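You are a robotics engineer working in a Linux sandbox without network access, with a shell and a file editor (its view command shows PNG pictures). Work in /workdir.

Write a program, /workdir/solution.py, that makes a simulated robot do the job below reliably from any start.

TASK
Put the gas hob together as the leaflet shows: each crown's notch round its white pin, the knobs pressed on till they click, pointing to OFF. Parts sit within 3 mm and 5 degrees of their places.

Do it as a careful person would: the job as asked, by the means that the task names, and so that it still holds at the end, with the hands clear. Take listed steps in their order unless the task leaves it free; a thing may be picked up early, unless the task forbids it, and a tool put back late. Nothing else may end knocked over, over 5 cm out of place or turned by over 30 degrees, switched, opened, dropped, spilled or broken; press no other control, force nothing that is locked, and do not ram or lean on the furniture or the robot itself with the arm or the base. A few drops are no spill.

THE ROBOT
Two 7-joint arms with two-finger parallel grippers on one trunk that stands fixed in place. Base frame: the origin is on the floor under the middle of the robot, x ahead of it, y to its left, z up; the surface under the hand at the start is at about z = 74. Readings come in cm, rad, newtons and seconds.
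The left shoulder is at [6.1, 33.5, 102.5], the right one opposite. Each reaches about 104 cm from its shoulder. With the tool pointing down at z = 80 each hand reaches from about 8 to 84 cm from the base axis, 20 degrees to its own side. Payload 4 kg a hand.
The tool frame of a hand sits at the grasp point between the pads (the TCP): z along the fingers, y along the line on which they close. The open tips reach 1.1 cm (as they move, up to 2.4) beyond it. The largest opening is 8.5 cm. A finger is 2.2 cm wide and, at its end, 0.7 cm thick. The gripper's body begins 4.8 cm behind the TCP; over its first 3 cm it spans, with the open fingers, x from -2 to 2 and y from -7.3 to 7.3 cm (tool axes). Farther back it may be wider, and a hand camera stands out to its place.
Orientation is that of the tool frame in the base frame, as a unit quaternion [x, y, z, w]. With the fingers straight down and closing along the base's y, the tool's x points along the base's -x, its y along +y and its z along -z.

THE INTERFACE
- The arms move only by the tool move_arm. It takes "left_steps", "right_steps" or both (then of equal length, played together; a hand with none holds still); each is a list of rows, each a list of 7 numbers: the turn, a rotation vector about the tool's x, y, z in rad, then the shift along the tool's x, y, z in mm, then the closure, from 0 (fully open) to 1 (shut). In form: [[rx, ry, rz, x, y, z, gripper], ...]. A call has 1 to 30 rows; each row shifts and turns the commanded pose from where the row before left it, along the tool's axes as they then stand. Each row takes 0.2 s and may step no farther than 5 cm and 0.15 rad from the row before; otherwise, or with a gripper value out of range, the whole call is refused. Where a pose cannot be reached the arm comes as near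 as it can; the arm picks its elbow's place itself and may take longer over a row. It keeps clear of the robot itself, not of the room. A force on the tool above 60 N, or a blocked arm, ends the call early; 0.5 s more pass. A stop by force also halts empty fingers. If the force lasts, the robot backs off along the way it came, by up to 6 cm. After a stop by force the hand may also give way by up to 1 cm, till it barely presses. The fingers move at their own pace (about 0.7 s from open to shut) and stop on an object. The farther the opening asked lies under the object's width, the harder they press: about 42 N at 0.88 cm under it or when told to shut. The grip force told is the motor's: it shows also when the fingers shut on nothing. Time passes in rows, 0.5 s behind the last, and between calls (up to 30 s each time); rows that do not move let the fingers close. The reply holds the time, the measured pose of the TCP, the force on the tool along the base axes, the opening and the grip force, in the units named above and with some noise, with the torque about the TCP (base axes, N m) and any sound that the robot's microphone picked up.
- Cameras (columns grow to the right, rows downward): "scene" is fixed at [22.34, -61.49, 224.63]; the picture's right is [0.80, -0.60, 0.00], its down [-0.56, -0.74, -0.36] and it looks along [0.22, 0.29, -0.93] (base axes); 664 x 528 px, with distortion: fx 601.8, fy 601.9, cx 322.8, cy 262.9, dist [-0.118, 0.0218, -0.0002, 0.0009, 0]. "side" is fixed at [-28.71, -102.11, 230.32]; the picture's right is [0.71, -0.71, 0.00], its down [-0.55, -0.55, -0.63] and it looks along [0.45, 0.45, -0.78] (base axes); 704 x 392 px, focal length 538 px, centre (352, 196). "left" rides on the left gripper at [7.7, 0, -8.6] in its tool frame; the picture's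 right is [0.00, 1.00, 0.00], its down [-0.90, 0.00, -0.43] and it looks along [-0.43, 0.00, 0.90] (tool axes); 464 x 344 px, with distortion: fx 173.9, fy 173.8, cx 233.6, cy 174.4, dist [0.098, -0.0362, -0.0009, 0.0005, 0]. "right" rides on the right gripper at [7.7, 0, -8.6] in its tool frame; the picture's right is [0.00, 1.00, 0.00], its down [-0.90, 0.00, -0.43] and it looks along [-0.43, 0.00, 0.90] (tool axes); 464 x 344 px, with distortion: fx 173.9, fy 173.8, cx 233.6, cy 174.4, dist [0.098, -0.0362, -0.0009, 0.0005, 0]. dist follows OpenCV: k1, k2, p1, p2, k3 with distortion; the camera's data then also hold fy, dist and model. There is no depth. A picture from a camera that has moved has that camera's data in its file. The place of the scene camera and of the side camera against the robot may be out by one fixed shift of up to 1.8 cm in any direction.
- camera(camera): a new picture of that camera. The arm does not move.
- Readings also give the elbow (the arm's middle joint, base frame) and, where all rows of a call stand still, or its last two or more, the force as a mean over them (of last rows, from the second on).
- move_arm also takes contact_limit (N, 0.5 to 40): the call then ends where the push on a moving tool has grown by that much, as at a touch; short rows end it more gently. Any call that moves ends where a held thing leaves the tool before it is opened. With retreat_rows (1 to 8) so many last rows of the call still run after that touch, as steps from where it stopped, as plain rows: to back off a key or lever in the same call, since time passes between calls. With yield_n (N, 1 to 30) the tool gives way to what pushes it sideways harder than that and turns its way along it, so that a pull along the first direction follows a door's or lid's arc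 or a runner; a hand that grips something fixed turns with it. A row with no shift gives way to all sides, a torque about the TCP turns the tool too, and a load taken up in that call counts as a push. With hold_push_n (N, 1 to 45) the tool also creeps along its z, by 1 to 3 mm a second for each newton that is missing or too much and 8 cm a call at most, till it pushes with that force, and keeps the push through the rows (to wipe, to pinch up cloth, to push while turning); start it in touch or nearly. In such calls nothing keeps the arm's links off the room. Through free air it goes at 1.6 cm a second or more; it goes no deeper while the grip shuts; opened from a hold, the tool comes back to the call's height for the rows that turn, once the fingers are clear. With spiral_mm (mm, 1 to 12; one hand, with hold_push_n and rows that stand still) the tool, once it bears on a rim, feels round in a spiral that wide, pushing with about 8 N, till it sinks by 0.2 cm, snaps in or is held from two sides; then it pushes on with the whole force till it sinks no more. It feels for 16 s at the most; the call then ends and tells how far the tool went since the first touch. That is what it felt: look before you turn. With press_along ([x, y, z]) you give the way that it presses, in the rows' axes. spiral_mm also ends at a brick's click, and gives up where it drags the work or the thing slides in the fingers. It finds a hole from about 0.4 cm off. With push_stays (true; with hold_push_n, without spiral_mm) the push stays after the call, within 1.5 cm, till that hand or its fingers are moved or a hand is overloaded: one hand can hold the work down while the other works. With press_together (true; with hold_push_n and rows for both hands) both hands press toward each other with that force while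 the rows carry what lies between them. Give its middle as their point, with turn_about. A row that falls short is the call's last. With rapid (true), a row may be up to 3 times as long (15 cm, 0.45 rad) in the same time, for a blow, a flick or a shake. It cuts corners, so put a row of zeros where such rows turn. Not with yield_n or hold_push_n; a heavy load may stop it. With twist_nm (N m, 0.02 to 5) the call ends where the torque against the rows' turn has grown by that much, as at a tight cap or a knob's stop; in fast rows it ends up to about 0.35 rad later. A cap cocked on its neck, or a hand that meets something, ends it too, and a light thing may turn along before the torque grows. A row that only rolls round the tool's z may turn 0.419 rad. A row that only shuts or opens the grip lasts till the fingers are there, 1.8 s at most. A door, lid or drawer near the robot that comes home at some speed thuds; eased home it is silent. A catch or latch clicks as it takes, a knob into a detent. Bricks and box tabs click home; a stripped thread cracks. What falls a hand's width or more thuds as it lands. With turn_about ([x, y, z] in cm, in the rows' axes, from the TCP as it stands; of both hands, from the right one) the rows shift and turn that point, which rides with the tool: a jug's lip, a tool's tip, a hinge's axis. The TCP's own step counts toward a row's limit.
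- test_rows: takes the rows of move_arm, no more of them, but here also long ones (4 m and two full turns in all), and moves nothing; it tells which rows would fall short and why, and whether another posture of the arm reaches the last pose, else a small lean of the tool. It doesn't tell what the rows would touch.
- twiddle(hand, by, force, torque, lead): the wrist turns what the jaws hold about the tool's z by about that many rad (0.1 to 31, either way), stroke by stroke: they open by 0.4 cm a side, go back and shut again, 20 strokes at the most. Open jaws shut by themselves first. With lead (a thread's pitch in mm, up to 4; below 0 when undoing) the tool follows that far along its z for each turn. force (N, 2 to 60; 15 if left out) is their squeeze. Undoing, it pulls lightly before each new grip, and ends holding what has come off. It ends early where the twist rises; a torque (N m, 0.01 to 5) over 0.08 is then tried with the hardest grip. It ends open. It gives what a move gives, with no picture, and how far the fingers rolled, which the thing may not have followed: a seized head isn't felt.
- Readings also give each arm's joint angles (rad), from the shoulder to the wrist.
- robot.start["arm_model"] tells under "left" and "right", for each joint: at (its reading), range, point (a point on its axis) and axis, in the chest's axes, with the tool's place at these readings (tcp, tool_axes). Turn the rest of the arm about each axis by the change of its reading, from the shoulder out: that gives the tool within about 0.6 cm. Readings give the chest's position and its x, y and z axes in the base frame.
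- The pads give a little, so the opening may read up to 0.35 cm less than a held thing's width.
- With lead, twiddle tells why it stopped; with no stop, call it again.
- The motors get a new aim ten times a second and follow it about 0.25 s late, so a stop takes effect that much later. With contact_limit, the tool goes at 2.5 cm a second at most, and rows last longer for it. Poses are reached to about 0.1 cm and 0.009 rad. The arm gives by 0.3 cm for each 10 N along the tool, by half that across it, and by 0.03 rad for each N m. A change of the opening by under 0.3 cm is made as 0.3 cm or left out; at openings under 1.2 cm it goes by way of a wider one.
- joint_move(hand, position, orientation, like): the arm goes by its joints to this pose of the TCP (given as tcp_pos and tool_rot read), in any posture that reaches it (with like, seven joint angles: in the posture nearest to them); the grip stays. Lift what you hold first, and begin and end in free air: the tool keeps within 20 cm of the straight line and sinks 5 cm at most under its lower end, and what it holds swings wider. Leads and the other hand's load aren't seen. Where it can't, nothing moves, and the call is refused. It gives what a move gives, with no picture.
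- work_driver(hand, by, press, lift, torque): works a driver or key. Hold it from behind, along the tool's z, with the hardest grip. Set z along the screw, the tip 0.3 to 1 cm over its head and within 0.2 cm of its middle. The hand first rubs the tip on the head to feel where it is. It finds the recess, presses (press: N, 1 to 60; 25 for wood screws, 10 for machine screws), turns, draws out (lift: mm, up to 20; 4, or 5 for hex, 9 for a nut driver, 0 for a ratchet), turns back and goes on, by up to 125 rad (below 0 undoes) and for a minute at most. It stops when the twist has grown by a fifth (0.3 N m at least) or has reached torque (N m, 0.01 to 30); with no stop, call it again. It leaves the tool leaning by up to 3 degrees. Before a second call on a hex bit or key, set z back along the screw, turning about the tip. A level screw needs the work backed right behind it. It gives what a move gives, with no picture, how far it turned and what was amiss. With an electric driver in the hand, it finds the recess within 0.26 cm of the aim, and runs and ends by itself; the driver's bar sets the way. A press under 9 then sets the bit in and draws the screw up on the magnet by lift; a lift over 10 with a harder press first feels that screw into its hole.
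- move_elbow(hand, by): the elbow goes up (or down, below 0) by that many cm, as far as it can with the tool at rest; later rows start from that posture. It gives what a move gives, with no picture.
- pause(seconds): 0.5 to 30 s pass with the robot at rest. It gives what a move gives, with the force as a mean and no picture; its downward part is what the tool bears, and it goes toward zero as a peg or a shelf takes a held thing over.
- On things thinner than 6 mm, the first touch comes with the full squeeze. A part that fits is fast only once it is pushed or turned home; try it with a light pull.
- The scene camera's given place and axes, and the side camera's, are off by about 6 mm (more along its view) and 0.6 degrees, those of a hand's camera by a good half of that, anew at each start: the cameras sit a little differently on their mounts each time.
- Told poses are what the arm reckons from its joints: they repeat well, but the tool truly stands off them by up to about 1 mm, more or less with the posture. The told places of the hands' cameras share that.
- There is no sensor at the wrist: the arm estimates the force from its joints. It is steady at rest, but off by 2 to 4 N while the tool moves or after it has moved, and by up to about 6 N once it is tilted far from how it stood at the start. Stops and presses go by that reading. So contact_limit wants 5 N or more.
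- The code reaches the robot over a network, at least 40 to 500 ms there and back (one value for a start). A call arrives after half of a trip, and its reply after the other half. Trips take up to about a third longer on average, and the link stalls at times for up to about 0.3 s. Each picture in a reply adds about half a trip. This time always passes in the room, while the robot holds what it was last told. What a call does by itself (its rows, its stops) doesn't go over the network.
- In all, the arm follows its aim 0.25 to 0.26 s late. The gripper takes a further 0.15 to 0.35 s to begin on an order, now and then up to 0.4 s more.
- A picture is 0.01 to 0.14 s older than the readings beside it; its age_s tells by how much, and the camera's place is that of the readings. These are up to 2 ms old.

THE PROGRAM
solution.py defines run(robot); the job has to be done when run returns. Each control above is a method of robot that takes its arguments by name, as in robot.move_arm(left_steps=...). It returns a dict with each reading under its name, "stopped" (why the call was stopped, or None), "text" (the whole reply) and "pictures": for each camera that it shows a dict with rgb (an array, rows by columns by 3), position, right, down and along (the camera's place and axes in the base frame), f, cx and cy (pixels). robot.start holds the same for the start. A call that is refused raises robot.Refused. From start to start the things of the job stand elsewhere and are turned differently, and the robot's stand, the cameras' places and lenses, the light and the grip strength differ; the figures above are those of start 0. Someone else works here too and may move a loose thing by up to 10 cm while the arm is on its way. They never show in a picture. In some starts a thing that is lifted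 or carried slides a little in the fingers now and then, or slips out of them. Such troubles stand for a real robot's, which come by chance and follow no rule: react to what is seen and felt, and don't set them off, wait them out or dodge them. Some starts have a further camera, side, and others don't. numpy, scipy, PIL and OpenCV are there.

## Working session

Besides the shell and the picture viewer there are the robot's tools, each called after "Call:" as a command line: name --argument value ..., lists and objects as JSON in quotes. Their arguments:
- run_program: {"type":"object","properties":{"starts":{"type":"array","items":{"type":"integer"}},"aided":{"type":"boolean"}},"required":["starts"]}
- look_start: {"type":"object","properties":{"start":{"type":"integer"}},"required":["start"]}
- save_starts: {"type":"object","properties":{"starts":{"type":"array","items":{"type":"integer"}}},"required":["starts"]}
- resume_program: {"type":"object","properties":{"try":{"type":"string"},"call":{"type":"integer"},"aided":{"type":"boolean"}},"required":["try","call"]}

Start 0 reads:
t: 0.0
left_tcp_pos: [44.78, 10.47, 106.82]
left_tool_rot: [0.0, 1.0, 0.0, 0.0]
left_wrist_force: [0.0, 0.0, 0.0]
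left_moment: [0.0, 0.0, 0.0]
left_opening: 8.52
left_grip_force: 0.1
left_joint angles: [0.182, 0.379, -0.515, 1.367, 0.185, 1.443, 2.452]
left_elbow: [21.2, 30.79, 141.71]
right_tcp_pos: [47.81, -25.83, 99.92]
right_tool_rot: [0.0, 1.0, 0.0, 0.001]
right_wrist_force: [0.0, 0.0, 0.0]
right_moment: [0.0, 0.0, 0.0]
right_opening: 8.52
right_grip_force: 0.1
right_joint angles: [-0.586, 0.62, -1.25, 1.604, 0.599, 1.36, 2.402]
right_elbow: [25.4, -47.01, 137.1]
chest position: [-0.0, 0.01, 102.49]
chest axes: [[1.0, -0.0002, 0.0], [0.0002, 1.0, 0.0], [0.0, 0.0, 1.0]]
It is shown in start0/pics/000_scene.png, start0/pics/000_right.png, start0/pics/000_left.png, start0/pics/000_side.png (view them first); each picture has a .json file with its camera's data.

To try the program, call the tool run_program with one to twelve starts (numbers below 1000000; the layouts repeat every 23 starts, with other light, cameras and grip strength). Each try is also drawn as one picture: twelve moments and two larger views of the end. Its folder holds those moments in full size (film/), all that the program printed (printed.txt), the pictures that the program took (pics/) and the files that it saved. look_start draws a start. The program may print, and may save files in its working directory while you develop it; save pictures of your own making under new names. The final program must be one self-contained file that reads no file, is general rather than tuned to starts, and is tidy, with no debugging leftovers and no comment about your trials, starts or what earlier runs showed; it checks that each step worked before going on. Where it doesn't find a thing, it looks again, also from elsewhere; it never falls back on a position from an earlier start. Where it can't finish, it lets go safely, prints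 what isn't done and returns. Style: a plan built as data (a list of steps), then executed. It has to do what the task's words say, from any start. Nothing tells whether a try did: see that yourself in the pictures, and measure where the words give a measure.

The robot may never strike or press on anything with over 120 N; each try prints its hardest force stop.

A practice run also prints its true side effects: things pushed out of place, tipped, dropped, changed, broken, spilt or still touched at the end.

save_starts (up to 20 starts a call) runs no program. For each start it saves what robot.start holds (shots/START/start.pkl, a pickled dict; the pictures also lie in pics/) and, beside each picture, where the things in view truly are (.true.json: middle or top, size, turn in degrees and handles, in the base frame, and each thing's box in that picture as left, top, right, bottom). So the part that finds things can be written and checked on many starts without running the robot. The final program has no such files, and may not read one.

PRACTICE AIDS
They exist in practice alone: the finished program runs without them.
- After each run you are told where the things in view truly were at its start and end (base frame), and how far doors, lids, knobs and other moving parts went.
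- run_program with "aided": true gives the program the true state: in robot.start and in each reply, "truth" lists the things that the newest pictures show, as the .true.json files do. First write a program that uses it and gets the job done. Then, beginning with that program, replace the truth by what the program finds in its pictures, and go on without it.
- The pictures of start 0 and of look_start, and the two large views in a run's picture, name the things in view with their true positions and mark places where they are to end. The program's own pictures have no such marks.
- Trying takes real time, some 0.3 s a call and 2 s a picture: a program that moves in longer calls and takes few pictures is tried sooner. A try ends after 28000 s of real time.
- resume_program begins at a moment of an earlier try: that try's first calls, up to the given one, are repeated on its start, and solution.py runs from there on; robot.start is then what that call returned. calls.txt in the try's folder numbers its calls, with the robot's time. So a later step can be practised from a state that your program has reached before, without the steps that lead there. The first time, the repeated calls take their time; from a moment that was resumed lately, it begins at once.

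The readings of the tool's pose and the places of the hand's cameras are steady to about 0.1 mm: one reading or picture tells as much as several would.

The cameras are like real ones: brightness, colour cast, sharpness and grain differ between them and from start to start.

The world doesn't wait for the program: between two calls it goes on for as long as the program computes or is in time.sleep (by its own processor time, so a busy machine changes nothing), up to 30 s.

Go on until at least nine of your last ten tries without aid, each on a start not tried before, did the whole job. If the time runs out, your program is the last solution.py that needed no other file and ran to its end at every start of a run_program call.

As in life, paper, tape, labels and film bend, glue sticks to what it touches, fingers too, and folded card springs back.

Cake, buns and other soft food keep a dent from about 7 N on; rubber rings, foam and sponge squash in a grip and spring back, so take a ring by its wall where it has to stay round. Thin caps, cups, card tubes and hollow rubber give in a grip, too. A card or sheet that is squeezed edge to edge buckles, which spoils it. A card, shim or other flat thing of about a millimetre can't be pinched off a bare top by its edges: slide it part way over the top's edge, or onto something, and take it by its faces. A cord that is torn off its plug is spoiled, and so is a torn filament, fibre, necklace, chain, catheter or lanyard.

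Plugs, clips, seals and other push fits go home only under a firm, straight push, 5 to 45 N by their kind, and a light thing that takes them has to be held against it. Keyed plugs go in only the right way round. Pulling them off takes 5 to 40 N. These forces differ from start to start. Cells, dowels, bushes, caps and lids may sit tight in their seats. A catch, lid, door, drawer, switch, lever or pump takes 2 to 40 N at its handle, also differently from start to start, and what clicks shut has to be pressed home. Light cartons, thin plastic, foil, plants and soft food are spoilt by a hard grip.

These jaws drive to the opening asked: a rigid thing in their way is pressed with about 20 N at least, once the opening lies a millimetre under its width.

```bash
cd /workdir; ls -laR . | head -60; cat start0/pics/*.json; nproc; free -g; python3 -c "import numpy, scipy, cv2, PIL, sys; print(sys.version, numpy.__version__, scipy.__version__, cv2.__version__, PIL.__version__)"
```

```text
.:
total 16
drwxr-xr-x  4 agent agent 4096 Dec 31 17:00 .
drwxr-xr-x 22 root  root  4096 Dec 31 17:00 ..
drwxr-xr-x  2 agent agent 4096 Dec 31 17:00 pics
drwxr-xr-x  3 agent agent 4096 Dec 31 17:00 start0

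./pics:
total 8
drwxr-xr-x 2 agent agent 4096 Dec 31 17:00 .
drwxr-xr-x 4 agent agent 4096 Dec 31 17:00 ..

./start0:
total 12
drwxr-xr-x 3 agent agent 4096 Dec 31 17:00 .
drwxr-xr-x 4 agent agent 4096 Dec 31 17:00 ..
drwxr-xr-x 2 agent agent 4096 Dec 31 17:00 pics

./start0/pics:
total 1440
drwxr-xr-x 2 agent agent   4096 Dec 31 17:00 .
drwxr-xr-x 3 agent agent   4096 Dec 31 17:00 ..
-rw-r--r-- 1 agent agent    272 Jan  1  1970 000_left.json
-rw-r--r-- 1 agent agent 242527 Jan  1  1970 000_left.png
-rw-r--r-- 1 agent agent    274 Jan  1  1970 000_right.json
-rw-r--r-- 1 agent agent 224446 Jan  1  1970 000_right.png
-rw-r--r-- 1 agent agent    274 Jan  1  1970 000_scene.json
-rw-r--r-- 1 agent agent 527634 Jan  1  1970 000_scene.png
-rw-r--r-- 1 agent agent    199 Jan  1  1970 000_side.json
-rw-r--r-- 1 agent agent 450126 Jan  1  1970 000_side.png
{"position": [37.07, 10.29, 115.42], "right": [0.001, 1.0, -0.0002], "down": [0.9033, -0.0007, 0.4291], "along": [0.4291, -0.0005, -0.9033], "f": 173.9, "cx": 233.6, "cy": 174.4, "fy": 173.8, "dist": [0.098, -0.0362, -0.0009, 0.0005, 0], "model": "radial", "age_s": 0.031}{"position": [40.16, -25.85, 108.51], "right": [0.0009, 1.0, -0.0003], "down": [0.9028, -0.0008, 0.4302], "along": [0.4302, -0.0007, -0.9028], "f": 173.9, "cx": 233.6, "cy": 174.4, "fy": 173.8, "dist": [0.098, -0.0362, -0.0009, 0.0005, 0], "model": "radial", "age_s": 0.046}{"position": [22.34, -61.49, 224.63], "right": [0.7984, -0.6022, 0.0], "down": [-0.5613, -0.7442, -0.3621], "along": [0.218, 0.2891, -0.9321], "f": 601.8, "cx": 322.8, "cy": 262.9, "fy": 601.9, "dist": [-0.118, 0.0218, -0.0002, 0.0009, 0], "model": "radial", "age_s": 0.063}{"position": [-28.71, -102.11, 230.32], "right": [0.7084, -0.7058, 0.0], "down": [-0.5474, -0.5494, -0.6313], "along": [0.4456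, 0.4472, -0.7755], "f": 538.5, "cx": 352.0, "cy": 196.0, "age_s": 0.071}2
               total        used        free      shared  buff/cache   available
Mem:               3           0           3           0           0           3
Swap:              0           0           0
3.13.15 (main, Aug  5 2026, 12:25:43) [GCC 15.3.0] 2.3.5 1.16.1 4.12.0 12.3.0
```

View /workdir/start0/pics/000_scene.png

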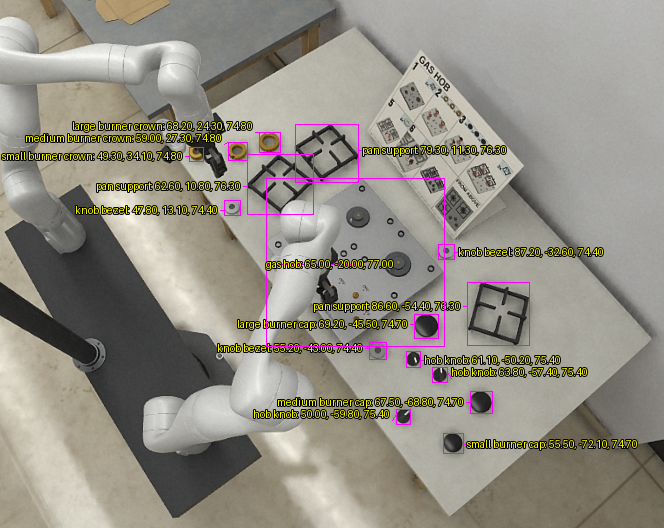

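View /workdir/start0/pics/000_right.png

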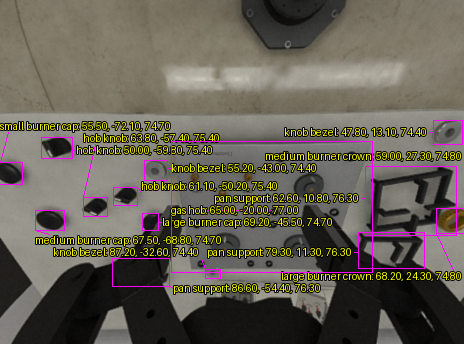

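View /workdir/start0/pics/000_left.png

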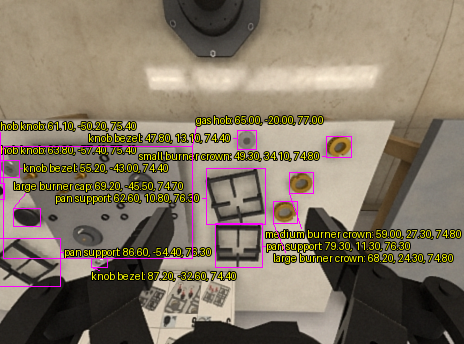

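View /workdir/start0/pics/000_side.png

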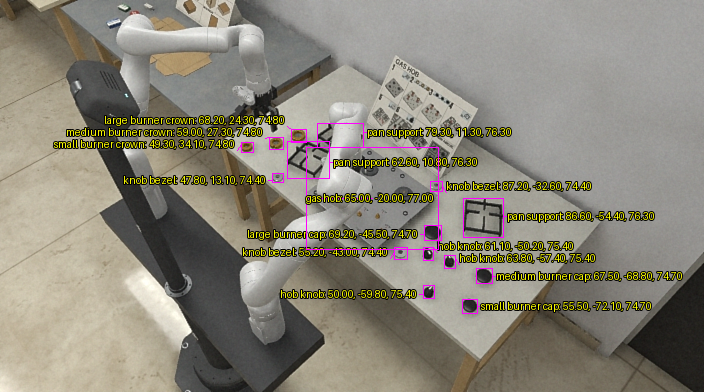

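Call:
save_starts --starts '[0,1,2,3,4,5,6,7,8,9,10,11]'

```text
shots/0: start.pkl, pics/000_scene.true.json, pics/000_right.true.json, pics/000_left.true.json, pics/000_side.true.json
shots/1: start.pkl, pics/000_scene.true.json, pics/000_right.true.json, pics/000_left.true.json, pics/000_side.true.json
shots/2: start.pkl, pics/000_scene.true.json, pics/000_right.true.json, pics/000_left.true.json, pics/000_side.true.json
shots/3: start.pkl, pics/000_scene.true.json, pics/000_right.true.json, pics/000_left.true.json, pics/000_side.true.json
shots/4: start.pkl, pics/000_scene.true.json, pics/000_right.true.json, pics/000_left.true.json, pics/000_side.true.json
shots/5: start.pkl, pics/000_scene.true.json, pics/000_right.true.json, pics/000_left.true.json, pics/000_side.true.json
shots/6: start.pkl, pics/000_scene.true.json, pics/000_right.true.json, pics/000_left.true.json, pics/000_side.true.json
shots/7: start.pkl, pics/000_scene.true.json, pics/000_right.true.json, pics/000_left.true.json, pics/000_side.true.json
shots/8: start.pkl, pics/000_scene.true.json, pics/000_right.true.json, pics/000_left.true.json, pics/000_side.true.json
shots/9: start.pkl, pics/000_scene.true.json, pics/000_right.true.json, pics/000_left.true.json, pics/000_side.true.json
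shots/10: start.pkl, pics/000_scene.true.json, pics/000_right.true.json, pics/000_left.true.json, pics/000_side.true.json
shots/11: start.pkl, pics/000_scene.true.json, pics/000_right.true.json, pics/000_left.true.json, pics/000_side.true.json
```

```bash
cd /workdir; ls -R shots/0; cat shots/0/pics/000_scene.true.json; echo; python3 -c "
import pickle
d=pickle.load(open('shots/0/start.pkl','rb'))
for k,v in d.items():
    if k=='pictures':
        for c,p in v.items(): print(c,{a:(b if a!='rgb' else (b.shape,b.dtype)) for a,b in p.items()})
    else: print(k, repr(v))
"
```

```text
shots/0:
pics
start.pkl

shots/0/pics:
000_left.json
000_left.png
000_left.true.json
000_right.json
000_right.png
000_right.true.json
000_scene.json
000_scene.png
000_scene.true.json
000_side.json
000_side.png
000_side.true.json
{"time_s": 0.0, "things": [{"name": "small burner crown", "centre": [49.3, 34.1, 74.8], "size": [4.6, 4.6, 1.6], "yaw": 110.0, "tilt": 0, "foot_top_z": [74.0, 75.6], "box": [189, 147, 203, 161]}, {"name": "small burner cap", "centre": [55.5, -72.1, 74.7], "size": [4.6, 4.6, 1.4], "yaw": -122.0, "tilt": 0, "foot_top_z": [74.0, 75.4], "box": [443, 433, 463, 453]}, {"name": "pan support", "centre": [62.6, 10.8, 76.3], "size": [13.3, 13.3, 4.6], "yaw": -78.0, "tilt": 0, "foot_top_z": [74.0, 78.6], "box": [247, 154, 313, 214]}, {"name": "medium burner crown", "centre": [59.0, 27.3, 74.8], "size": [5.3, 5.3, 1.6], "yaw": -58.0, "tilt": 0, "foot_top_z": [74.0, 75.6], "box": [228, 142, 247, 160]}, {"name": "medium burner cap", "centre": [67.5, -68.8, 74.7], "size": [5.3, 5.3, 1.4], "yaw": 140.0, "tilt": 0, "foot_top_z": [74.0, 75.4], "box": [470, 391, 492, 413]}, {"name": "pan support", "centre": [79.3, 11.3, 76.3], "size": [13.3, 13.3, 4.6], "yaw": 0.0, "tilt": 0, "foot_top_z":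 [74.0, 78.6], "box": [295, 124, 358, 182]}, {"name": "large burner crown", "centre": [68.2, 24.3, 74.8], "size": [6.0, 6.0, 1.6], "yaw": 153.0, "tilt": 0, "foot_top_z": [74.0, 75.6], "box": [259, 132, 280, 152]}, {"name": "large burner cap", "centre": [69.2, -45.5, 74.7], "size": [6.0, 6.0, 1.4], "yaw": 32.0, "tilt": 0, "foot_top_z": [74.0, 75.4], "box": [414, 314, 438, 338]}, {"name": "pan support", "centre": [86.6, -54.4, 76.3], "size": [13.3, 13.3, 4.6], "yaw": 124.0, "tilt": 0, "foot_top_z": [74.0, 78.6], "box": [467, 282, 529, 345]}, {"name": "knob bezel", "centre": [55.2, -43.0, 74.4], "size": [4.2, 4.0, 0.9], "yaw": -25.0, "tilt": 0, "foot_top_z": [74.0, 74.9], "box": [369, 342, 386, 359]}, {"name": "knob bezel", "centre": [87.2, -32.6, 74.4], "size": [4.2, 4.0, 0.9], "yaw": -95.0, "tilt": 0, "foot_top_z": [74.0, 74.9], "box": [438, 244, 454, 259]}, {"name": "knob bezel", "centre": [47.8, 13.1, 74.4], "size": [4.2, 4.0, 0.9], "yaw": -86.0, "tilt": 0, "foot_top_z": [74.0, 74.9], "box": [224, 200, 240, 215]}, {"name": "hob knob", "centre": [50.0, -59.8, 75.4], "size": [3.4, 3.4, 2.9], "yaw": -85.0, "tilt": 0, "foot_top_z": [74.0, 76.9], "box": [396, 409, 410, 424]}, {"name": "hob knob", "centre": [63.8, -57.4, 75.4], "size": [3.4, 3.4, 2.9], "yaw": -35.0, "tilt": 0, "foot_top_z": [74.0, 76.9], "box": [432, 367, 447, 382]}, {"name": "hob knob", "centre": [61.1, -50.2, 75.4], "size": [3.4, 3.4, 2.9], "yaw": 156.0, "tilt": 0, "foot_top_z": [74.0, 76.9], "box": [406, 351, 420, 367]}, {"name": "gas hob", "centre": [65.0, -20.0, 77.0], "size": [35.0, 33.0, 6.1], "yaw": -90.0, "tilt": 0, "foot_top_z": [74.0, 80.1], "box": [266, 178, 444, 346]}]}
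stopped None
text 't: 0.0\nleft_tcp_pos: [44.78, 10.47, 106.82]\nleft_tool_rot: [0.0, 1.0, 0.0, 0.0]\nleft_wrist_force: [0.0, 0.0, 0.0]\nleft_moment: [0.0, 0.0, 0.0]\nleft_opening: 8.52\nleft_grip_force: 0.1\nleft_joint angles: [0.182, 0.379, -0.515, 1.367, 0.185, 1.443, 2.452]\nleft_elbow: [21.2, 30.79, 141.71]\nright_tcp_pos: [47.81, -25.83, 99.92]\nright_tool_rot: [0.0, 1.0, 0.0, 0.001]\nright_wrist_force: [0.0, 0.0, 0.0]\nright_moment: [0.0, 0.0, 0.0]\nright_opening: 8.52\nright_grip_force: 0.1\nright_joint angles: [-0.586, 0.62, -1.25, 1.604, 0.599, 1.36, 2.402]\nright_elbow: [25.4, -47.01, 137.1]\nchest position: [-0.0, 0.01, 102.49]\nchest axes: [[1.0, -0.0002, 0.0], [0.0002, 1.0, 0.0], [0.0, 0.0, 1.0]]'
t 0.0
left_tcp_pos [44.78, 10.47, 106.82]
left_tool_rot [0.0, 1.0, 0.0, 0.0]
left_wrist_force [0.0, 0.0, 0.0]
left_moment [0.0, 0.0, 0.0]
left_opening 8.52
left_grip_force 0.1
left_joint angles [0.182, 0.379, -0.515, 1.367, 0.185, 1.443, 2.452]
left_elbow [21.2, 30.79, 141.71]
right_tcp_pos [47.81, -25.83, 99.92]
right_tool_rot [0.0, 1.0, 0.0, 0.001]
right_wrist_force [0.0, 0.0, 0.0]
right_moment [0.0, 0.0, 0.0]
right_opening 8.52
right_grip_force 0.1
right_joint angles [-0.586, 0.62, -1.25, 1.604, 0.599, 1.36, 2.402]
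right_elbow [25.4, -47.01, 137.1]
chest position [-0.0, 0.01, 102.49]
chest axes [[1.0, -0.0002, 0.0], [0.0002, 1.0, 0.0], [0.0, 0.0, 1.0]]
scene {'position': array([ 22.34, -61.49, 224.63]), 'right': array([ 0.7984, -0.6022,  0.    ]), 'down': array([-0.5613, -0.7442, -0.3621]), 'along': array([ 0.218 ,  0.2891, -0.9321]), 'f': 601.8, 'cx': 322.8, 'cy': 262.9, 'fy': 601.9, 'dist': array([-0.118 ,  0.0218, -0.0002,  0.0009,  0.    ]), 'model': 'radial', 'age_s': 0.063, 'rgb': ((528, 664, 3), dtype('uint8'))}
right {'position': array([ 40.16, -25.85, 108.51]), 'right': array([ 9.e-04,  1.e+00, -3.e-04]), 'down': array([ 9.028e-01, -8.000e-04,  4.302e-01]), 'along': array([ 4.302e-01, -7.000e-04, -9.028e-01]), 'f': 173.9, 'cx': 233.6, 'cy': 174.4, 'fy': 173.8, 'dist': array([ 0.098 , -0.0362, -0.0009,  0.0005,  0.    ]), 'model': 'radial', 'age_s': 0.046, 'rgb': ((344, 464, 3), dtype('uint8'))}
left {'position': array([ 37.07,  10.29, 115.42]), 'right': array([ 1.e-03,  1.e+00, -2.e-04]), 'down': array([ 9.033e-01, -7.000e-04,  4.291e-01]), 'along': array([ 4.291e-01, -5.000e-04, -9.033e-01]), 'f': 173.9, 'cx': 233.6, 'cy': 174.4, 'fy': 173.8, 'dist': array([ 0.098 , -0.0362, -0.0009,  0.0005,  0.    ]), 'model': 'radial', 'age_s': 0.031, 'rgb': ((344, 464, 3), dtype('uint8'))}
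side {'position': array([ -28.71, -102.11,  230.32]), 'right': array([ 0.7084, -0.7058,  0.    ]), 'down': array([-0.5474, -0.5494, -0.6313]), 'along': array([ 0.4456,  0.4472, -0.7755]), 'f': 538.5, 'cx': 352.0, 'cy': 196.0, 'age_s': 0.071, 'rgb': ((392, 704, 3), dtype('uint8'))}
arm_model {'left': {'at': [0.18221, 0.37943, -0.51557, 1.36747, 0.18553, 1.44304, 2.45149], 'range': [[-3.05433, 3.05433], [-2.19911, 2.19911], [-3.05433, 3.05433], [0.03491, 2.53073], [-3.05433, 3.05433], [-2.04204, 2.04204], [-3.05433, 3.05433]], 'point': [[6.0, 33.0, -12.84], [6.1, 33.53, 0.0], [13.88, 32.74, 19.54], [21.15, 30.84, 39.2], [36.7, 17.18, 36.65], [44.78, 10.47, 35.29], [44.77, 10.47, 18.55]], 'axis': [[0.0, 0.0, -1.0], [0.1812, 0.9834, 0.0], [0.3642, -0.0671, 0.9289], [0.608, 0.7726, -0.1826], [0.7645, -0.6318, -0.128], [0.6371, 0.7708, 0.0003], [-0.0002, 0.0006, -1.0]], 'slides': [False, False, False, False, False, False, False], 'tcp': [44.77, 10.47, 4.34], 'tool_axes': [[-1.0, 0.0007, 0.0002], [0.0007, 1.0, 0.0006], [-0.0002, 0.0006, -1.0]]}, 'right': {'at': [-0.58573, 0.61907, -1.25018, 1.60343, 0.59847, 1.35891, 2.40157], 'range': [[-3.05433, 3.05433], [-2.19911, 2.19911], [-3.05433, 3.05433], [0.03491, 2.53073], [-3.05433, 3.05433], [-2.04204, 2.04204], [-3.05433, 3.05433]], 'point': [[6.0, -33.0, -12.84], [5.7, -33.45, 0.0], [15.52, -40.73, 17.13], [25.39, -47.04, 34.62], [40.15, -32.86, 30.61], [47.79, -25.87, 28.39], [47.8, -25.84, 11.65]], 'axis': [[0.0, 0.0, 1.0], [0.5528, 0.8333, 0.0], [-0.4835, 0.3208, -0.8145], [-0.4699, 0.6899, 0.5506], [-0.7224, -0.659, 0.2093], [-0.674, 0.7387, -0.0003], [-0.001, -0.0005, 1.0]], 'slides': [False, False, False, False, False, False, False], 'tcp': [47.81, -25.84, -2.56], 'tool_axes': [[-1.0, 0.0004, -0.001], [0.0004, 1.0, 0.0005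], [0.001, 0.0005, -1.0]]}}
```

Call:
save_starts --starts '[12,13,14,15,16,17,18,19,20,21,22]'

```text
shots/12: start.pkl, pics/000_scene.true.json, pics/000_right.true.json, pics/000_left.true.json, pics/000_side.true.json
shots/13: start.pkl, pics/000_scene.true.json, pics/000_right.true.json, pics/000_left.true.json, pics/000_side.true.json
shots/14: start.pkl, pics/000_scene.true.json, pics/000_right.true.json, pics/000_left.true.json, pics/000_side.true.json
shots/15: start.pkl, pics/000_scene.true.json, pics/000_right.true.json, pics/000_left.true.json, pics/000_side.true.json
shots/16: start.pkl, pics/000_scene.true.json, pics/000_right.true.json, pics/000_left.true.json, pics/000_side.true.json
shots/17: start.pkl, pics/000_scene.true.json, pics/000_right.true.json, pics/000_left.true.json, pics/000_side.true.json
shots/18: start.pkl, pics/000_scene.true.json, pics/000_right.true.json, pics/000_left.true.json, pics/000_side.true.json
shots/19: start.pkl, pics/000_scene.true.json, pics/000_right.true.json, pics/000_left.true.json, pics/000_side.true.json
shots/20: start.pkl, pics/000_scene.true.json, pics/000_right.true.json, pics/000_left.true.json, pics/000_side.true.json
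shots/21: start.pkl, pics/000_scene.true.json, pics/000_right.true.json, pics/000_left.true.json, pics/000_side.true.json
shots/22: start.pkl, pics/000_scene.true.json, pics/000_right.true.json, pics/000_left.true.json, pics/000_side.true.json
```

```bash
cd /workdir; mkdir -p dev; cat > dev/summ.py <<'E'
import pickle, json, glob, numpy as np, cv2
ims=[]
for s in range(23):
    d=pickle.load(open(f'shots/{s}/start.pkl','rb'))
    T={}
    t=json.load(open(f'shots/{s}/pics/000_scene.true.json'))['things']
    print('==',s,d['left_tcp_pos'],d['right_tcp_pos'],d['chest position'],{c:(p['rgb'].shape[:2],p['f']) for c,p in d['pictures'].items()}, d['pictures']['scene']['position'])
    for x in t: print('   ',x['name'],x['centre'],x['size'],x['yaw'],x['tilt'], {k:v for k,v in x.items() if k not in('name','centre','size','yaw','tilt','foot_top_z','box')} or '')
    im=cv2.resize(d['pictures']['scene']['rgb'][:,:,::-1],(664,528))
    cv2.putText(im,str(s),(10,30),0,1,(0,0,255),2)
    ims.append(im)
ims.append(ims[0]*0)
for k in range(4):
    cv2.imwrite(f'dev/m{k}.png',np.vstack([np.hstack(ims[6*k:6*k+3]),np.hstack(ims[6*k+3:6*k+6])]))
E
python3 dev/summ.py > dev/summ.txt; grep -A18 -E '== (1|2|3) ' dev/summ.txt; grep -E '==|gas hob' dev/summ.txt
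```

```text
== 1 [42.53, 17.48, 108.81] [51.82, -16.28, 102.39] [-0.02, -0.0, 102.48] {'scene': ((528, 664), 544.6), 'right': ((344, 464), 173.9), 'left': ((344, 464), 173.9), 'side': ((392, 704), 538.5)} [ 25.24 -43.88 223.67]
    small burner crown [49.9, 27.9, 74.8] [4.6, 4.6, 1.6] 93.0 0 
    small burner cap [52.0, -55.4, 74.7] [4.6, 4.6, 1.4] 160.0 0 
    pan support [56.8, 16.2, 76.3] [13.3, 13.3, 4.6] -86.0 0 
    medium burner crown [59.7, 31.8, 74.8] [5.3, 5.3, 1.6] 159.0 0 
    medium burner cap [53.6, -41.9, 74.7] [5.3, 5.3, 1.4] -164.0 0 
    pan support [72.5, 18.5, 76.3] [13.3, 13.3, 4.6] -94.0 0 
    large burner crown [87.5, 42.0, 74.8] [6.0, 6.0, 1.6] 55.0 0 
    large burner cap [61.8, -49.1, 74.7] [6.0, 6.0, 1.4] 6.0 0 
    pan support [77.1, -41.5, 76.3] [13.3, 13.3, 4.6] 158.0 0 
    knob bezel [53.6, -34.8, 74.4] [4.2, 4.0, 0.9] -8.0 0 
    knob bezel [62.8, -59.4, 74.4] [4.2, 4.0, 0.9] 26.0 0 
    knob bezel [97.9, 18.5, 74.4] [4.2, 4.0, 0.9] 18.0 0 
    hob knob [61.0, -33.1, 75.4] [3.4, 3.4, 2.9] -165.0 0 
    hob knob [46.2, -36.7, 75.4] [3.4, 3.4, 2.9] 13.0 0 
    hob knob [69.7, -65.0, 75.4] [3.4, 3.4, 2.9] -95.0 0 
    gas hob [65.0, -10.0, 77.0] [35.0, 33.0, 6.1] -90.0 0 
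== 2 [41.72, 19.26, 108.69] [44.23, -12.48, 108.01] [-0.0, 0.0, 102.48] {'scene': ((528, 664), 438.0), 'right': ((344, 464), 173.9), 'left': ((344, 464), 173.9), 'side': ((392, 704), 392.9)} [ 40.58 -19.79 197.17]
    small burner crown [81.6, 43.2, 74.8] [4.6, 4.6, 1.6] 160.0 0 
    small burner cap [52.4, -56.8, 74.7] [4.6, 4.6, 1.4] 168.0 0 
    pan support [53.0, 22.2, 76.3] [13.3, 13.3, 4.6] -90.0 0 
    medium burner crown [64.8, 46.8, 74.8] [5.3, 5.3, 1.6] -157.0 0 
    medium burner cap [78.6, -57.7, 74.7] [5.3, 5.3, 1.4] 66.0 0 
    pan support [72.1, 22.6, 76.3] [13.3, 13.3, 4.6] -73.0 0 
    large burner crown [45.9, 36.4, 74.8] [6.0, 6.0, 1.6] 33.0 0 
    large burner cap [70.6, -47.5, 74.7] [6.0, 6.0, 1.4] -121.0 0 
    pan support [78.9, -33.2, 76.3] [13.3, 13.3, 4.6] -111.0 0 
    knob bezel [53.2, -30.7, 74.4] [4.2, 4.0, 0.9] -107.0 0 
    knob bezel [60.8, -29.6, 74.4] [4.2, 4.0, 0.9] -26.0 0 
    knob bezel [58.3, 36.0, 74.4] [4.2, 4.0, 0.9] -129.0 0 
    hob knob [54.0, -46.8, 75.4] [3.4, 3.4, 2.9] -34.0 0 
    hob knob [69.3, -55.8, 75.4] [3.4, 3.4, 2.9] -63.0 0 
    hob knob [60.0, -43.6, 75.4] [3.4, 3.4, 2.9] 100.0 0 
    gas hob [65.0, -5.0, 77.0] [35.0, 33.0, 6.1] -90.0 0 
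== 3 [50.08, 21.16, 100.98] [44.03, -13.18, 104.26] [-0.01, 0.0, 102.47] {'scene': ((528, 664), 484.0), 'right': ((344, 464), 173.9), 'left': ((344, 464), 173.9), 'side': ((392, 704), 322.3)} [ 74.09  10.3  195.08]
    small burner crown [67.5, 36.9, 74.8] [4.6, 4.6, 1.6] -7.0 0 
    small burner cap [62.2, -56.4, 74.7] [4.6, 4.6, 1.4] 29.0 0 
    pan support [53.8, 20.4, 76.3] [13.3, 13.3, 4.6] -180.0 0 
    medium burner crown [76.5, 30.1, 74.8] [5.3, 5.3, 1.6] 29.0 0 
    medium burner cap [85.4, -59.9, 74.7] [5.3, 5.3, 1.4] 73.0 0 
    pan support [73.0, 16.6, 76.3] [13.3, 13.3, 4.6] 81.0 0 
    large burner crown [61.2, 45.1, 74.8] [6.0, 6.0, 1.6] 150.0 0 
    large burner cap [63.9, -64.9, 74.7] [6.0, 6.0, 1.4] -15.0 0 
    pan support [86.1, -42.8, 76.3] [13.3, 13.3, 4.6] 72.0 0 
    knob bezel [54.2, -35.8, 74.4] [4.2, 4.0, 0.9] 42.0 0 
    knob bezel [49.9, -43.4, 74.4] [4.2, 4.0, 0.9] 172.0 0 
    knob bezel [56.6, 34.8, 74.4] [4.2, 4.0, 0.9] -171.0 0 
    hob knob [61.3, -48.8, 75.4] [3.4, 3.4, 2.9] 167.0 0 
    hob knob [55.4, -56.4, 75.4] [3.4, 3.4, 2.9] -168.0 0 
    hob knob [65.9, -39.8, 75.4] [3.4, 3.4, 2.9] -17.0 0 
    gas hob [65.0, -10.0, 77.0] [35.0, 33.0, 6.1] -90.0 0 
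== 4 [42.32, 17.98, 106.86] [47.64, -26.19, 107.86] [0.0, 0.01, 102.47] {'scene': ((528, 664), 463.4), 'right': ((344, 464), 173.9), 'left': ((344, 464), 173.9), 'side': ((392, 704), 328.3)} [ 41.3  -38.72 184.69]
    small burner crown [90.7, 13.7, 74.8] [4.6, 4.6, 1.6] 179.0 0 
== 0 [44.78, 10.47, 106.82] [47.81, -25.83, 99.92] [-0.0, 0.01, 102.49] {'scene': ((528, 664), 601.8), 'right': ((344, 464), 173.9), 'left': ((344, 464), 173.9), 'side': ((392, 704), 538.5)} [ 22.34 -61.49 224.63]
    gas hob [65.0, -20.0, 77.0] [35.0, 33.0, 6.1] -90.0 0 
== 1 [42.53, 17.48, 108.81] [51.82, -16.28, 102.39] [-0.02, -0.0, 102.48] {'scene': ((528, 664), 544.6), 'right': ((344, 464), 173.9), 'left': ((344, 464), 173.9), 'side': ((392, 704), 538.5)} [ 25.24 -43.88 223.67]
    gas hob [65.0, -10.0, 77.0] [35.0, 33.0, 6.1] -90.0 0 
== 2 [41.72, 19.26, 108.69] [44.23, -12.48, 108.01] [-0.0, 0.0, 102.48] {'scene': ((528, 664), 438.0), 'right': ((344, 464), 173.9), 'left': ((344, 464), 173.9), 'side': ((392, 704), 392.9)} [ 40.58 -19.79 197.17]
    gas hob [65.0, -5.0, 77.0] [35.0, 33.0, 6.1] -90.0 0 
== 3 [50.08, 21.16, 100.98] [44.03, -13.18, 104.26] [-0.01, 0.0, 102.47] {'scene': ((528, 664), 484.0), 'right': ((344, 464), 173.9), 'left': ((344, 464), 173.9), 'side': ((392, 704), 322.3)} [ 74.09  10.3  195.08]
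    gas hob [65.0, -10.0, 77.0] [35.0, 33.0, 6.1] -90.0 0 
== 4 [42.32, 17.98, 106.86] [47.64, -26.19, 107.86] [0.0, 0.01, 102.47] {'scene': ((528, 664), 463.4), 'right': ((344, 464), 173.9), 'left': ((344, 464), 173.9), 'side': ((392, 704), 328.3)} [ 41.3  -38.72 184.69]
    gas hob [65.0, -15.0, 77.0] [35.0, 33.0, 6.1] -90.0 0 
== 5 [52.91, 27.16, 99.89] [41.77, -19.17, 110.22] [0.0, 0.0, 102.49] {'scene': ((528, 664), 464.5), 'right': ((344, 464), 173.9), 'left': ((344, 464), 173.9), 'side': ((392, 704), 538.5)} [ 74.98   9.36 191.73]
    gas hob [65.0, 0.0, 77.0] [35.0, 33.0, 6.1] -90.0 0 
== 6 [42.81, 16.68, 108.6] [52.24, -15.06, 102.08] [0.01, -0.01, 102.47] {'scene': ((528, 664), 424.9), 'right': ((344, 464), 173.9), 'left': ((344, 464), 173.9), 'side': ((392, 704), 343.1)} [ 41.96 -11.45 194.47]
    gas hob [65.0, -5.0, 77.0] [35.0, 33.0, 6.1] -90.0 0 
== 7 [51.14, 18.32, 102.85] [52.03, -15.67, 102.17] [0.01, 0.02, 102.47] {'scene': ((528, 664), 487.4), 'right': ((344, 464), 173.9), 'left': ((344, 464), 173.9), 'side': ((392, 704), 538.5)} [ 43.79 -19.54 194.62]
    gas hob [65.0, -10.0, 77.0] [35.0, 33.0, 6.1] -90.0 0 
== 8 [50.48, 27.52, 101.03] [49.98, -21.44, 99.73] [0.0, -0.0, 102.48] {'scene': ((528, 664), 388.4), 'right': ((344, 464), 173.9), 'left': ((344, 464), 173.9), 'side': ((392, 704), 521.0)} [ 66.15 -38.86 189.35]
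    gas hob [65.0, -5.0, 77.0] [35.0, 33.0, 6.1] -90.0 0 
== 9 [46.75, 27.73, 102.35] [44.74, -10.47, 109.27] [0.02, 0.01, 102.48] {'scene': ((528, 664), 426.3), 'right': ((344, 464), 173.9), 'left': ((344, 464), 173.9), 'side': ((392, 704), 538.5)} [ 43.47 -18.7  192.94]
    gas hob [65.0, -5.0, 77.0] [35.0, 33.0, 6.1] -90.0 0 
== 10 [44.41, 31.35, 109.32] [53.64, -8.84, 100.06] [0.0, -0.0, 102.47] {'scene': ((528, 664), 577.5), 'right': ((344, 464), 173.9), 'left': ((344, 464), 173.9), 'side': ((392, 704), 491.7)} [ 26.33 -28.32 223.65]
    gas hob [65.0, 0.0, 77.0] [35.0, 33.0, 6.1] -90.0 0 
== 11 [49.64, 22.03, 101.77] [52.06, -15.43, 102.34] [0.01, 0.0, 102.48] {'scene': ((528, 664), 435.5), 'right': ((344, 464), 173.9), 'left': ((344, 464), 173.9), 'side': ((392, 704), 383.6)} [ 33.16 -30.96 188.38]
    gas hob [65.0, -5.0, 77.0] [35.0, 33.0, 6.1] -90.0 0 
== 12 [47.01, 27.32, 101.57] [45.05, -9.19, 106.04] [-0.0, -0.01, 102.46] {'scene': ((528, 664), 389.4), 'right': ((344, 464), 173.9), 'left': ((344, 464), 173.9), 'side': ((392, 704), 459.2)} [ 71.1  -25.75 193.44]
    gas hob [65.0, 0.0, 77.0] [35.0, 33.0, 6.1] -90.0 0 
== 13 [45.96, 28.96, 102.8] [44.55, -11.58, 106.38] [0.02, -0.01, 102.49] {'scene': ((528, 664), 426.9), 'right': ((344, 464), 173.9), 'left': ((344, 464), 173.9), 'side': ((392, 704), 395.5)} [ 45.07 -31.99 186.41]
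    gas hob [65.0, 0.0, 77.0] [35.0, 33.0, 6.1] -90.0 0 
== 14 [47.4, 26.55, 101.49] [42.78, -17.01, 106.12] [0.01, 0.02, 102.49] {'scene': ((528, 664), 513.5), 'right': ((344, 464), 173.9), 'left': ((344, 464), 173.9), 'side': ((392, 704), 526.5)} [4.5010e+01 2.0000e-02 1.9379e+02]
    gas hob [70.0, -5.0, 77.0] [35.0, 33.0, 6.1] -90.0 0 
== 15 [54.36, 31.24, 99.2] [52.83, -12.81, 102.81] [0.01, -0.01, 102.47] {'scene': ((528, 664), 487.5), 'right': ((344, 464), 173.9), 'left': ((344, 464), 173.9), 'side': ((392, 704), 376.0)} [ 80.11  -2.95 194.85]
    gas hob [65.0, -5.0, 77.0] [35.0, 33.0, 6.1] -90.0 0 
== 16 [43.29, 15.46, 106.42] [51.56, -17.2, 101.05] [-0.0, 0.0, 102.46] {'scene': ((528, 664), 449.7), 'right': ((344, 464), 173.9), 'left': ((344, 464), 173.9), 'side': ((392, 704), 365.1)} [ 40.2  -24.36 189.65]
    gas hob [65.0, -10.0, 77.0] [35.0, 33.0, 6.1] -90.0 0 
== 17 [51.21, 35.26, 103.4] [45.22, -8.4, 102.73] [0.01, 0.01, 102.46] {'scene': ((528, 664), 525.9), 'right': ((344, 464), 173.9), 'left': ((344, 464), 173.9), 'side': ((392, 704), 368.3)} [ 37.8   -5.12 192.86]
    gas hob [65.0, 0.0, 77.0] [35.0, 33.0, 6.1] -90.0 0 
== 18 [47.65, 26.13, 107.71] [44.54, -11.64, 108.36] [0.02, -0.01, 102.48] {'scene': ((528, 664), 419.9), 'right': ((344, 464), 173.9), 'left': ((344, 464), 173.9), 'side': ((392, 704), 344.1)} [ 43.18 -28.34 192.6 ]
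    gas hob [65.0, -5.0, 77.0] [35.0, 33.0, 6.1] -90.0 0 
== 19 [43.72, 32.22, 109.42] [44.48, -11.59, 108.85] [-0.02, 0.01, 102.49] {'scene': ((528, 664), 425.2), 'right': ((344, 464), 173.9), 'left': ((344, 464), 173.9), 'side': ((392, 704), 386.8)} [ 44.44 -38.95 189.48]
    gas hob [65.0, 0.0, 77.0] [35.0, 33.0, 6.1] -90.0 0 
== 20 [42.23, 18.18, 106.67] [43.7, -14.35, 108.03] [0.01, 0.01, 102.46] {'scene': ((528, 664), 495.6), 'right': ((344, 464), 173.9), 'left': ((344, 464), 173.9), 'side': ((392, 704), 405.4)} [ 61.55  -1.89 195.47]
    gas hob [65.0, -10.0, 77.0] [35.0, 33.0, 6.1] -90.0 0 
== 21 [48.88, 23.58, 103.82] [50.04, -21.15, 103.67] [-0.0, -0.01, 102.48] {'scene': ((528, 664), 471.2), 'right': ((344, 464), 173.9), 'left': ((344, 464), 173.9), 'side': ((392, 704), 470.3)} [ 47.64 -36.36 195.68]
    gas hob [65.0, -10.0, 77.0] [35.0, 33.0, 6.1] -90.0 0 
== 22 [50.23, 37.56, 108.67] [51.42, -17.59, 102.53] [-0.01, -0.0, 102.48] {'scene': ((528, 664), 495.4), 'right': ((344, 464), 173.9), 'left': ((344, 464), 173.9), 'side': ((392, 704), 538.5)} [ 45.18 -18.33 194.35]
    gas hob [70.0, -5.0, 77.0] [35.0, 33.0, 6.1] -90.0 0 
```

View /workdir/dev/m0.png

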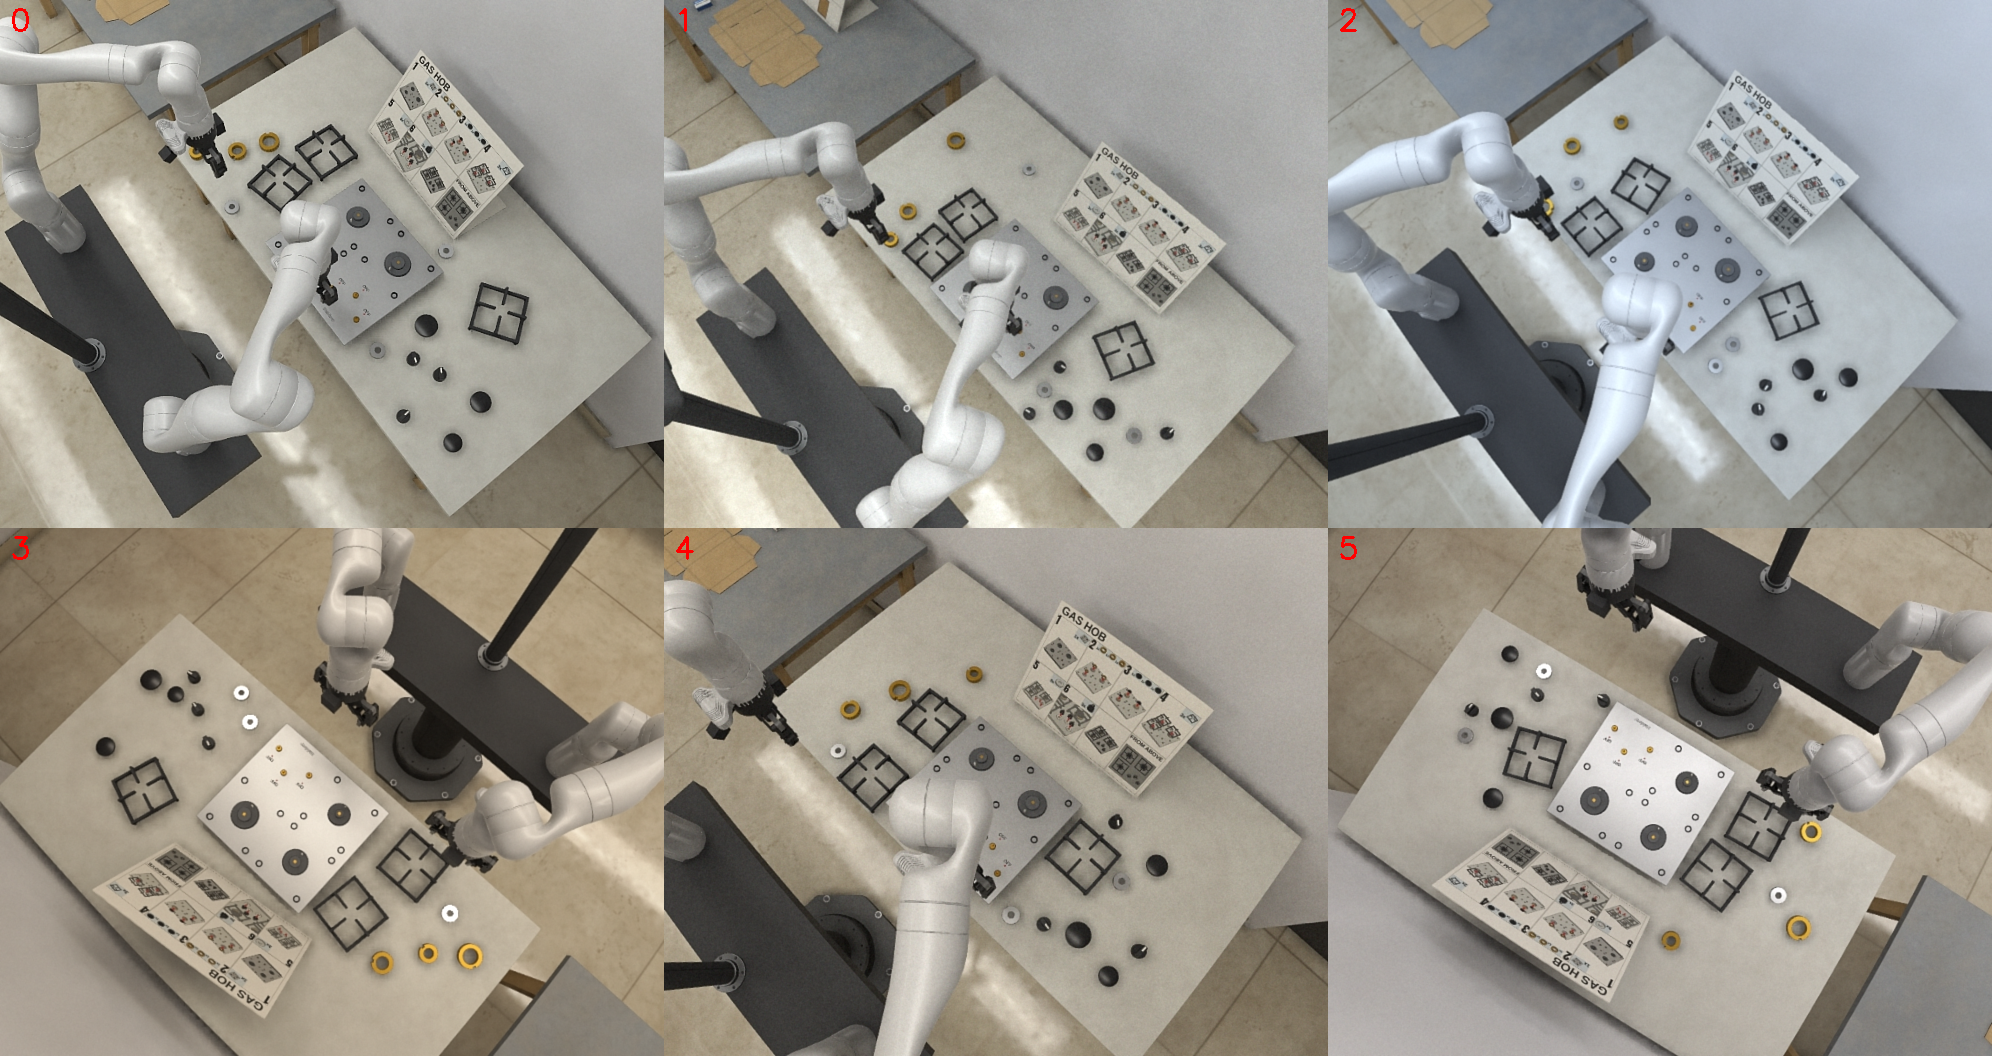

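View /workdir/dev/m1.png

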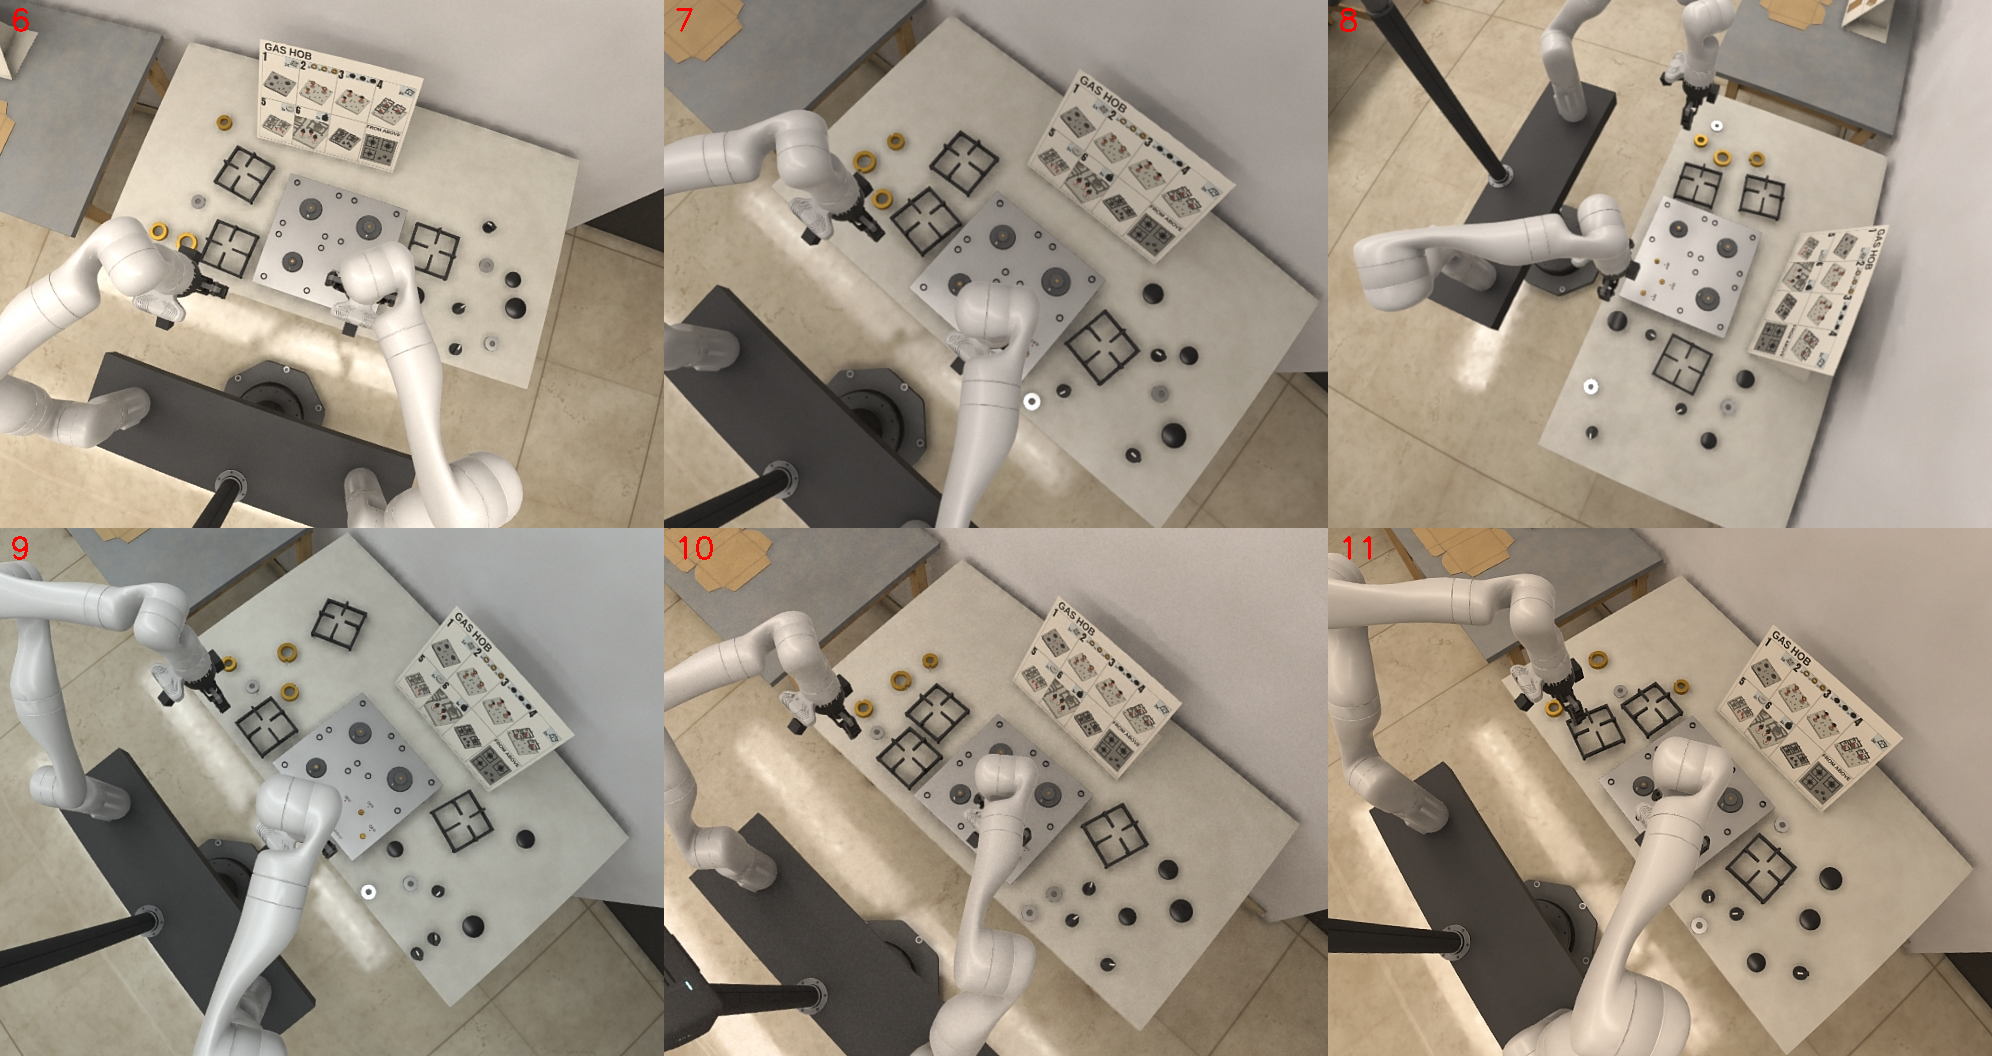

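```bash
cd /workdir; cat > dev/lay.py <<'E'
import pickle, json, glob, numpy as np, cv2
tiles=[]
for s in range(23):
    T={}
    for c in ['scene','side','left','right']:
        try: t=json.load(open(f'shots/{s}/pics/000_{c}.true.json'))['things']
        except: continue
        for x in t: T[(x['name'],tuple(x['centre']))]=x
    im=np.full((220,400,3),255,np.uint8)
    k=2.6
    P=lambda x,y:(int(200-(y+10)*k),int(220-(x-30)*k))
    for x in T.values():
        c=x['centre'];n=x['name']
        if n in('pan support','gas hob'):
            a=np.radians(x['yaw']);R=np.array([[np.cos(a),-np.sin(a)],[np.sin(a),np.cos(a)]])
            pts=[P(*(c[:2]+R@np.array([i*x['size'][0]/2,j*x['size'][1]/2]))) for i,j in((1,1),(1,-1),(-1,-1),(-1,1))]
            cv2.polylines(im,[np.array(pts)],True,(0,0,0),1)
        else:
            col=(0,160,255) if 'crown' in n else (0,0,0) if 'cap' in n else (160,160,160) if 'bezel' in n else (255,0,0)
            cv2.circle(im,P(*c[:2]),int(x['size'][0]/2*k),col,-1)
    cv2.line(im,P(30,0),P(36,0),(0,0,255),2)
    cv2.putText(im,f'{s} n={len(T)}',(5,20),0,.6,(0,0,255),1)
    cv2.rectangle(im,(0,0),(399,219),(0,0,0))
    tiles.append(im)
    print(s,[(x['name'][:12],x['centre'][:2]) for x in T.values() if x['centre'][0]>88 or x['tilt']>0])
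tiles.append(tiles[0]*0)
cv2.imwrite('dev/lay.png',np.vstack([np.hstack(tiles[4*i:4*i+4]) for i in range(6)]))
E
python3 dev/lay.py
```

```text
0 []
1 [('knob bezel', [97.9, 18.5])]
2 []
3 []
4 [('small burner', [90.7, 13.7])]
5 [('small burner', [92.3, 25.6])]
6 [('small burner', [91.6, 37.6])]
7 []
8 [('medium burne', [91.5, -30.5]), ('knob bezel', [89.5, -39.6])]
9 [('medium burne', [90.4, -49.1]), ('pan support', [91.1, 34.4])]
10 []
11 []
12 [('medium burne', [89.7, -36.3])]
13 [('medium burne', [93.0, -34.7])]
14 [('large burner', [97.1, 25.8]), ('pan support', [93.1, -46.0])]
15 [('large burner', [93.2, 22.1]), ('hob knob', [94.2, -45.5])]
16 []
17 []
18 [('small burner', [88.1, 45.3])]
19 []
20 []
21 []
22 [('large burner', [88.3, -56.3]), ('pan support', [93.2, -37.3])]
```

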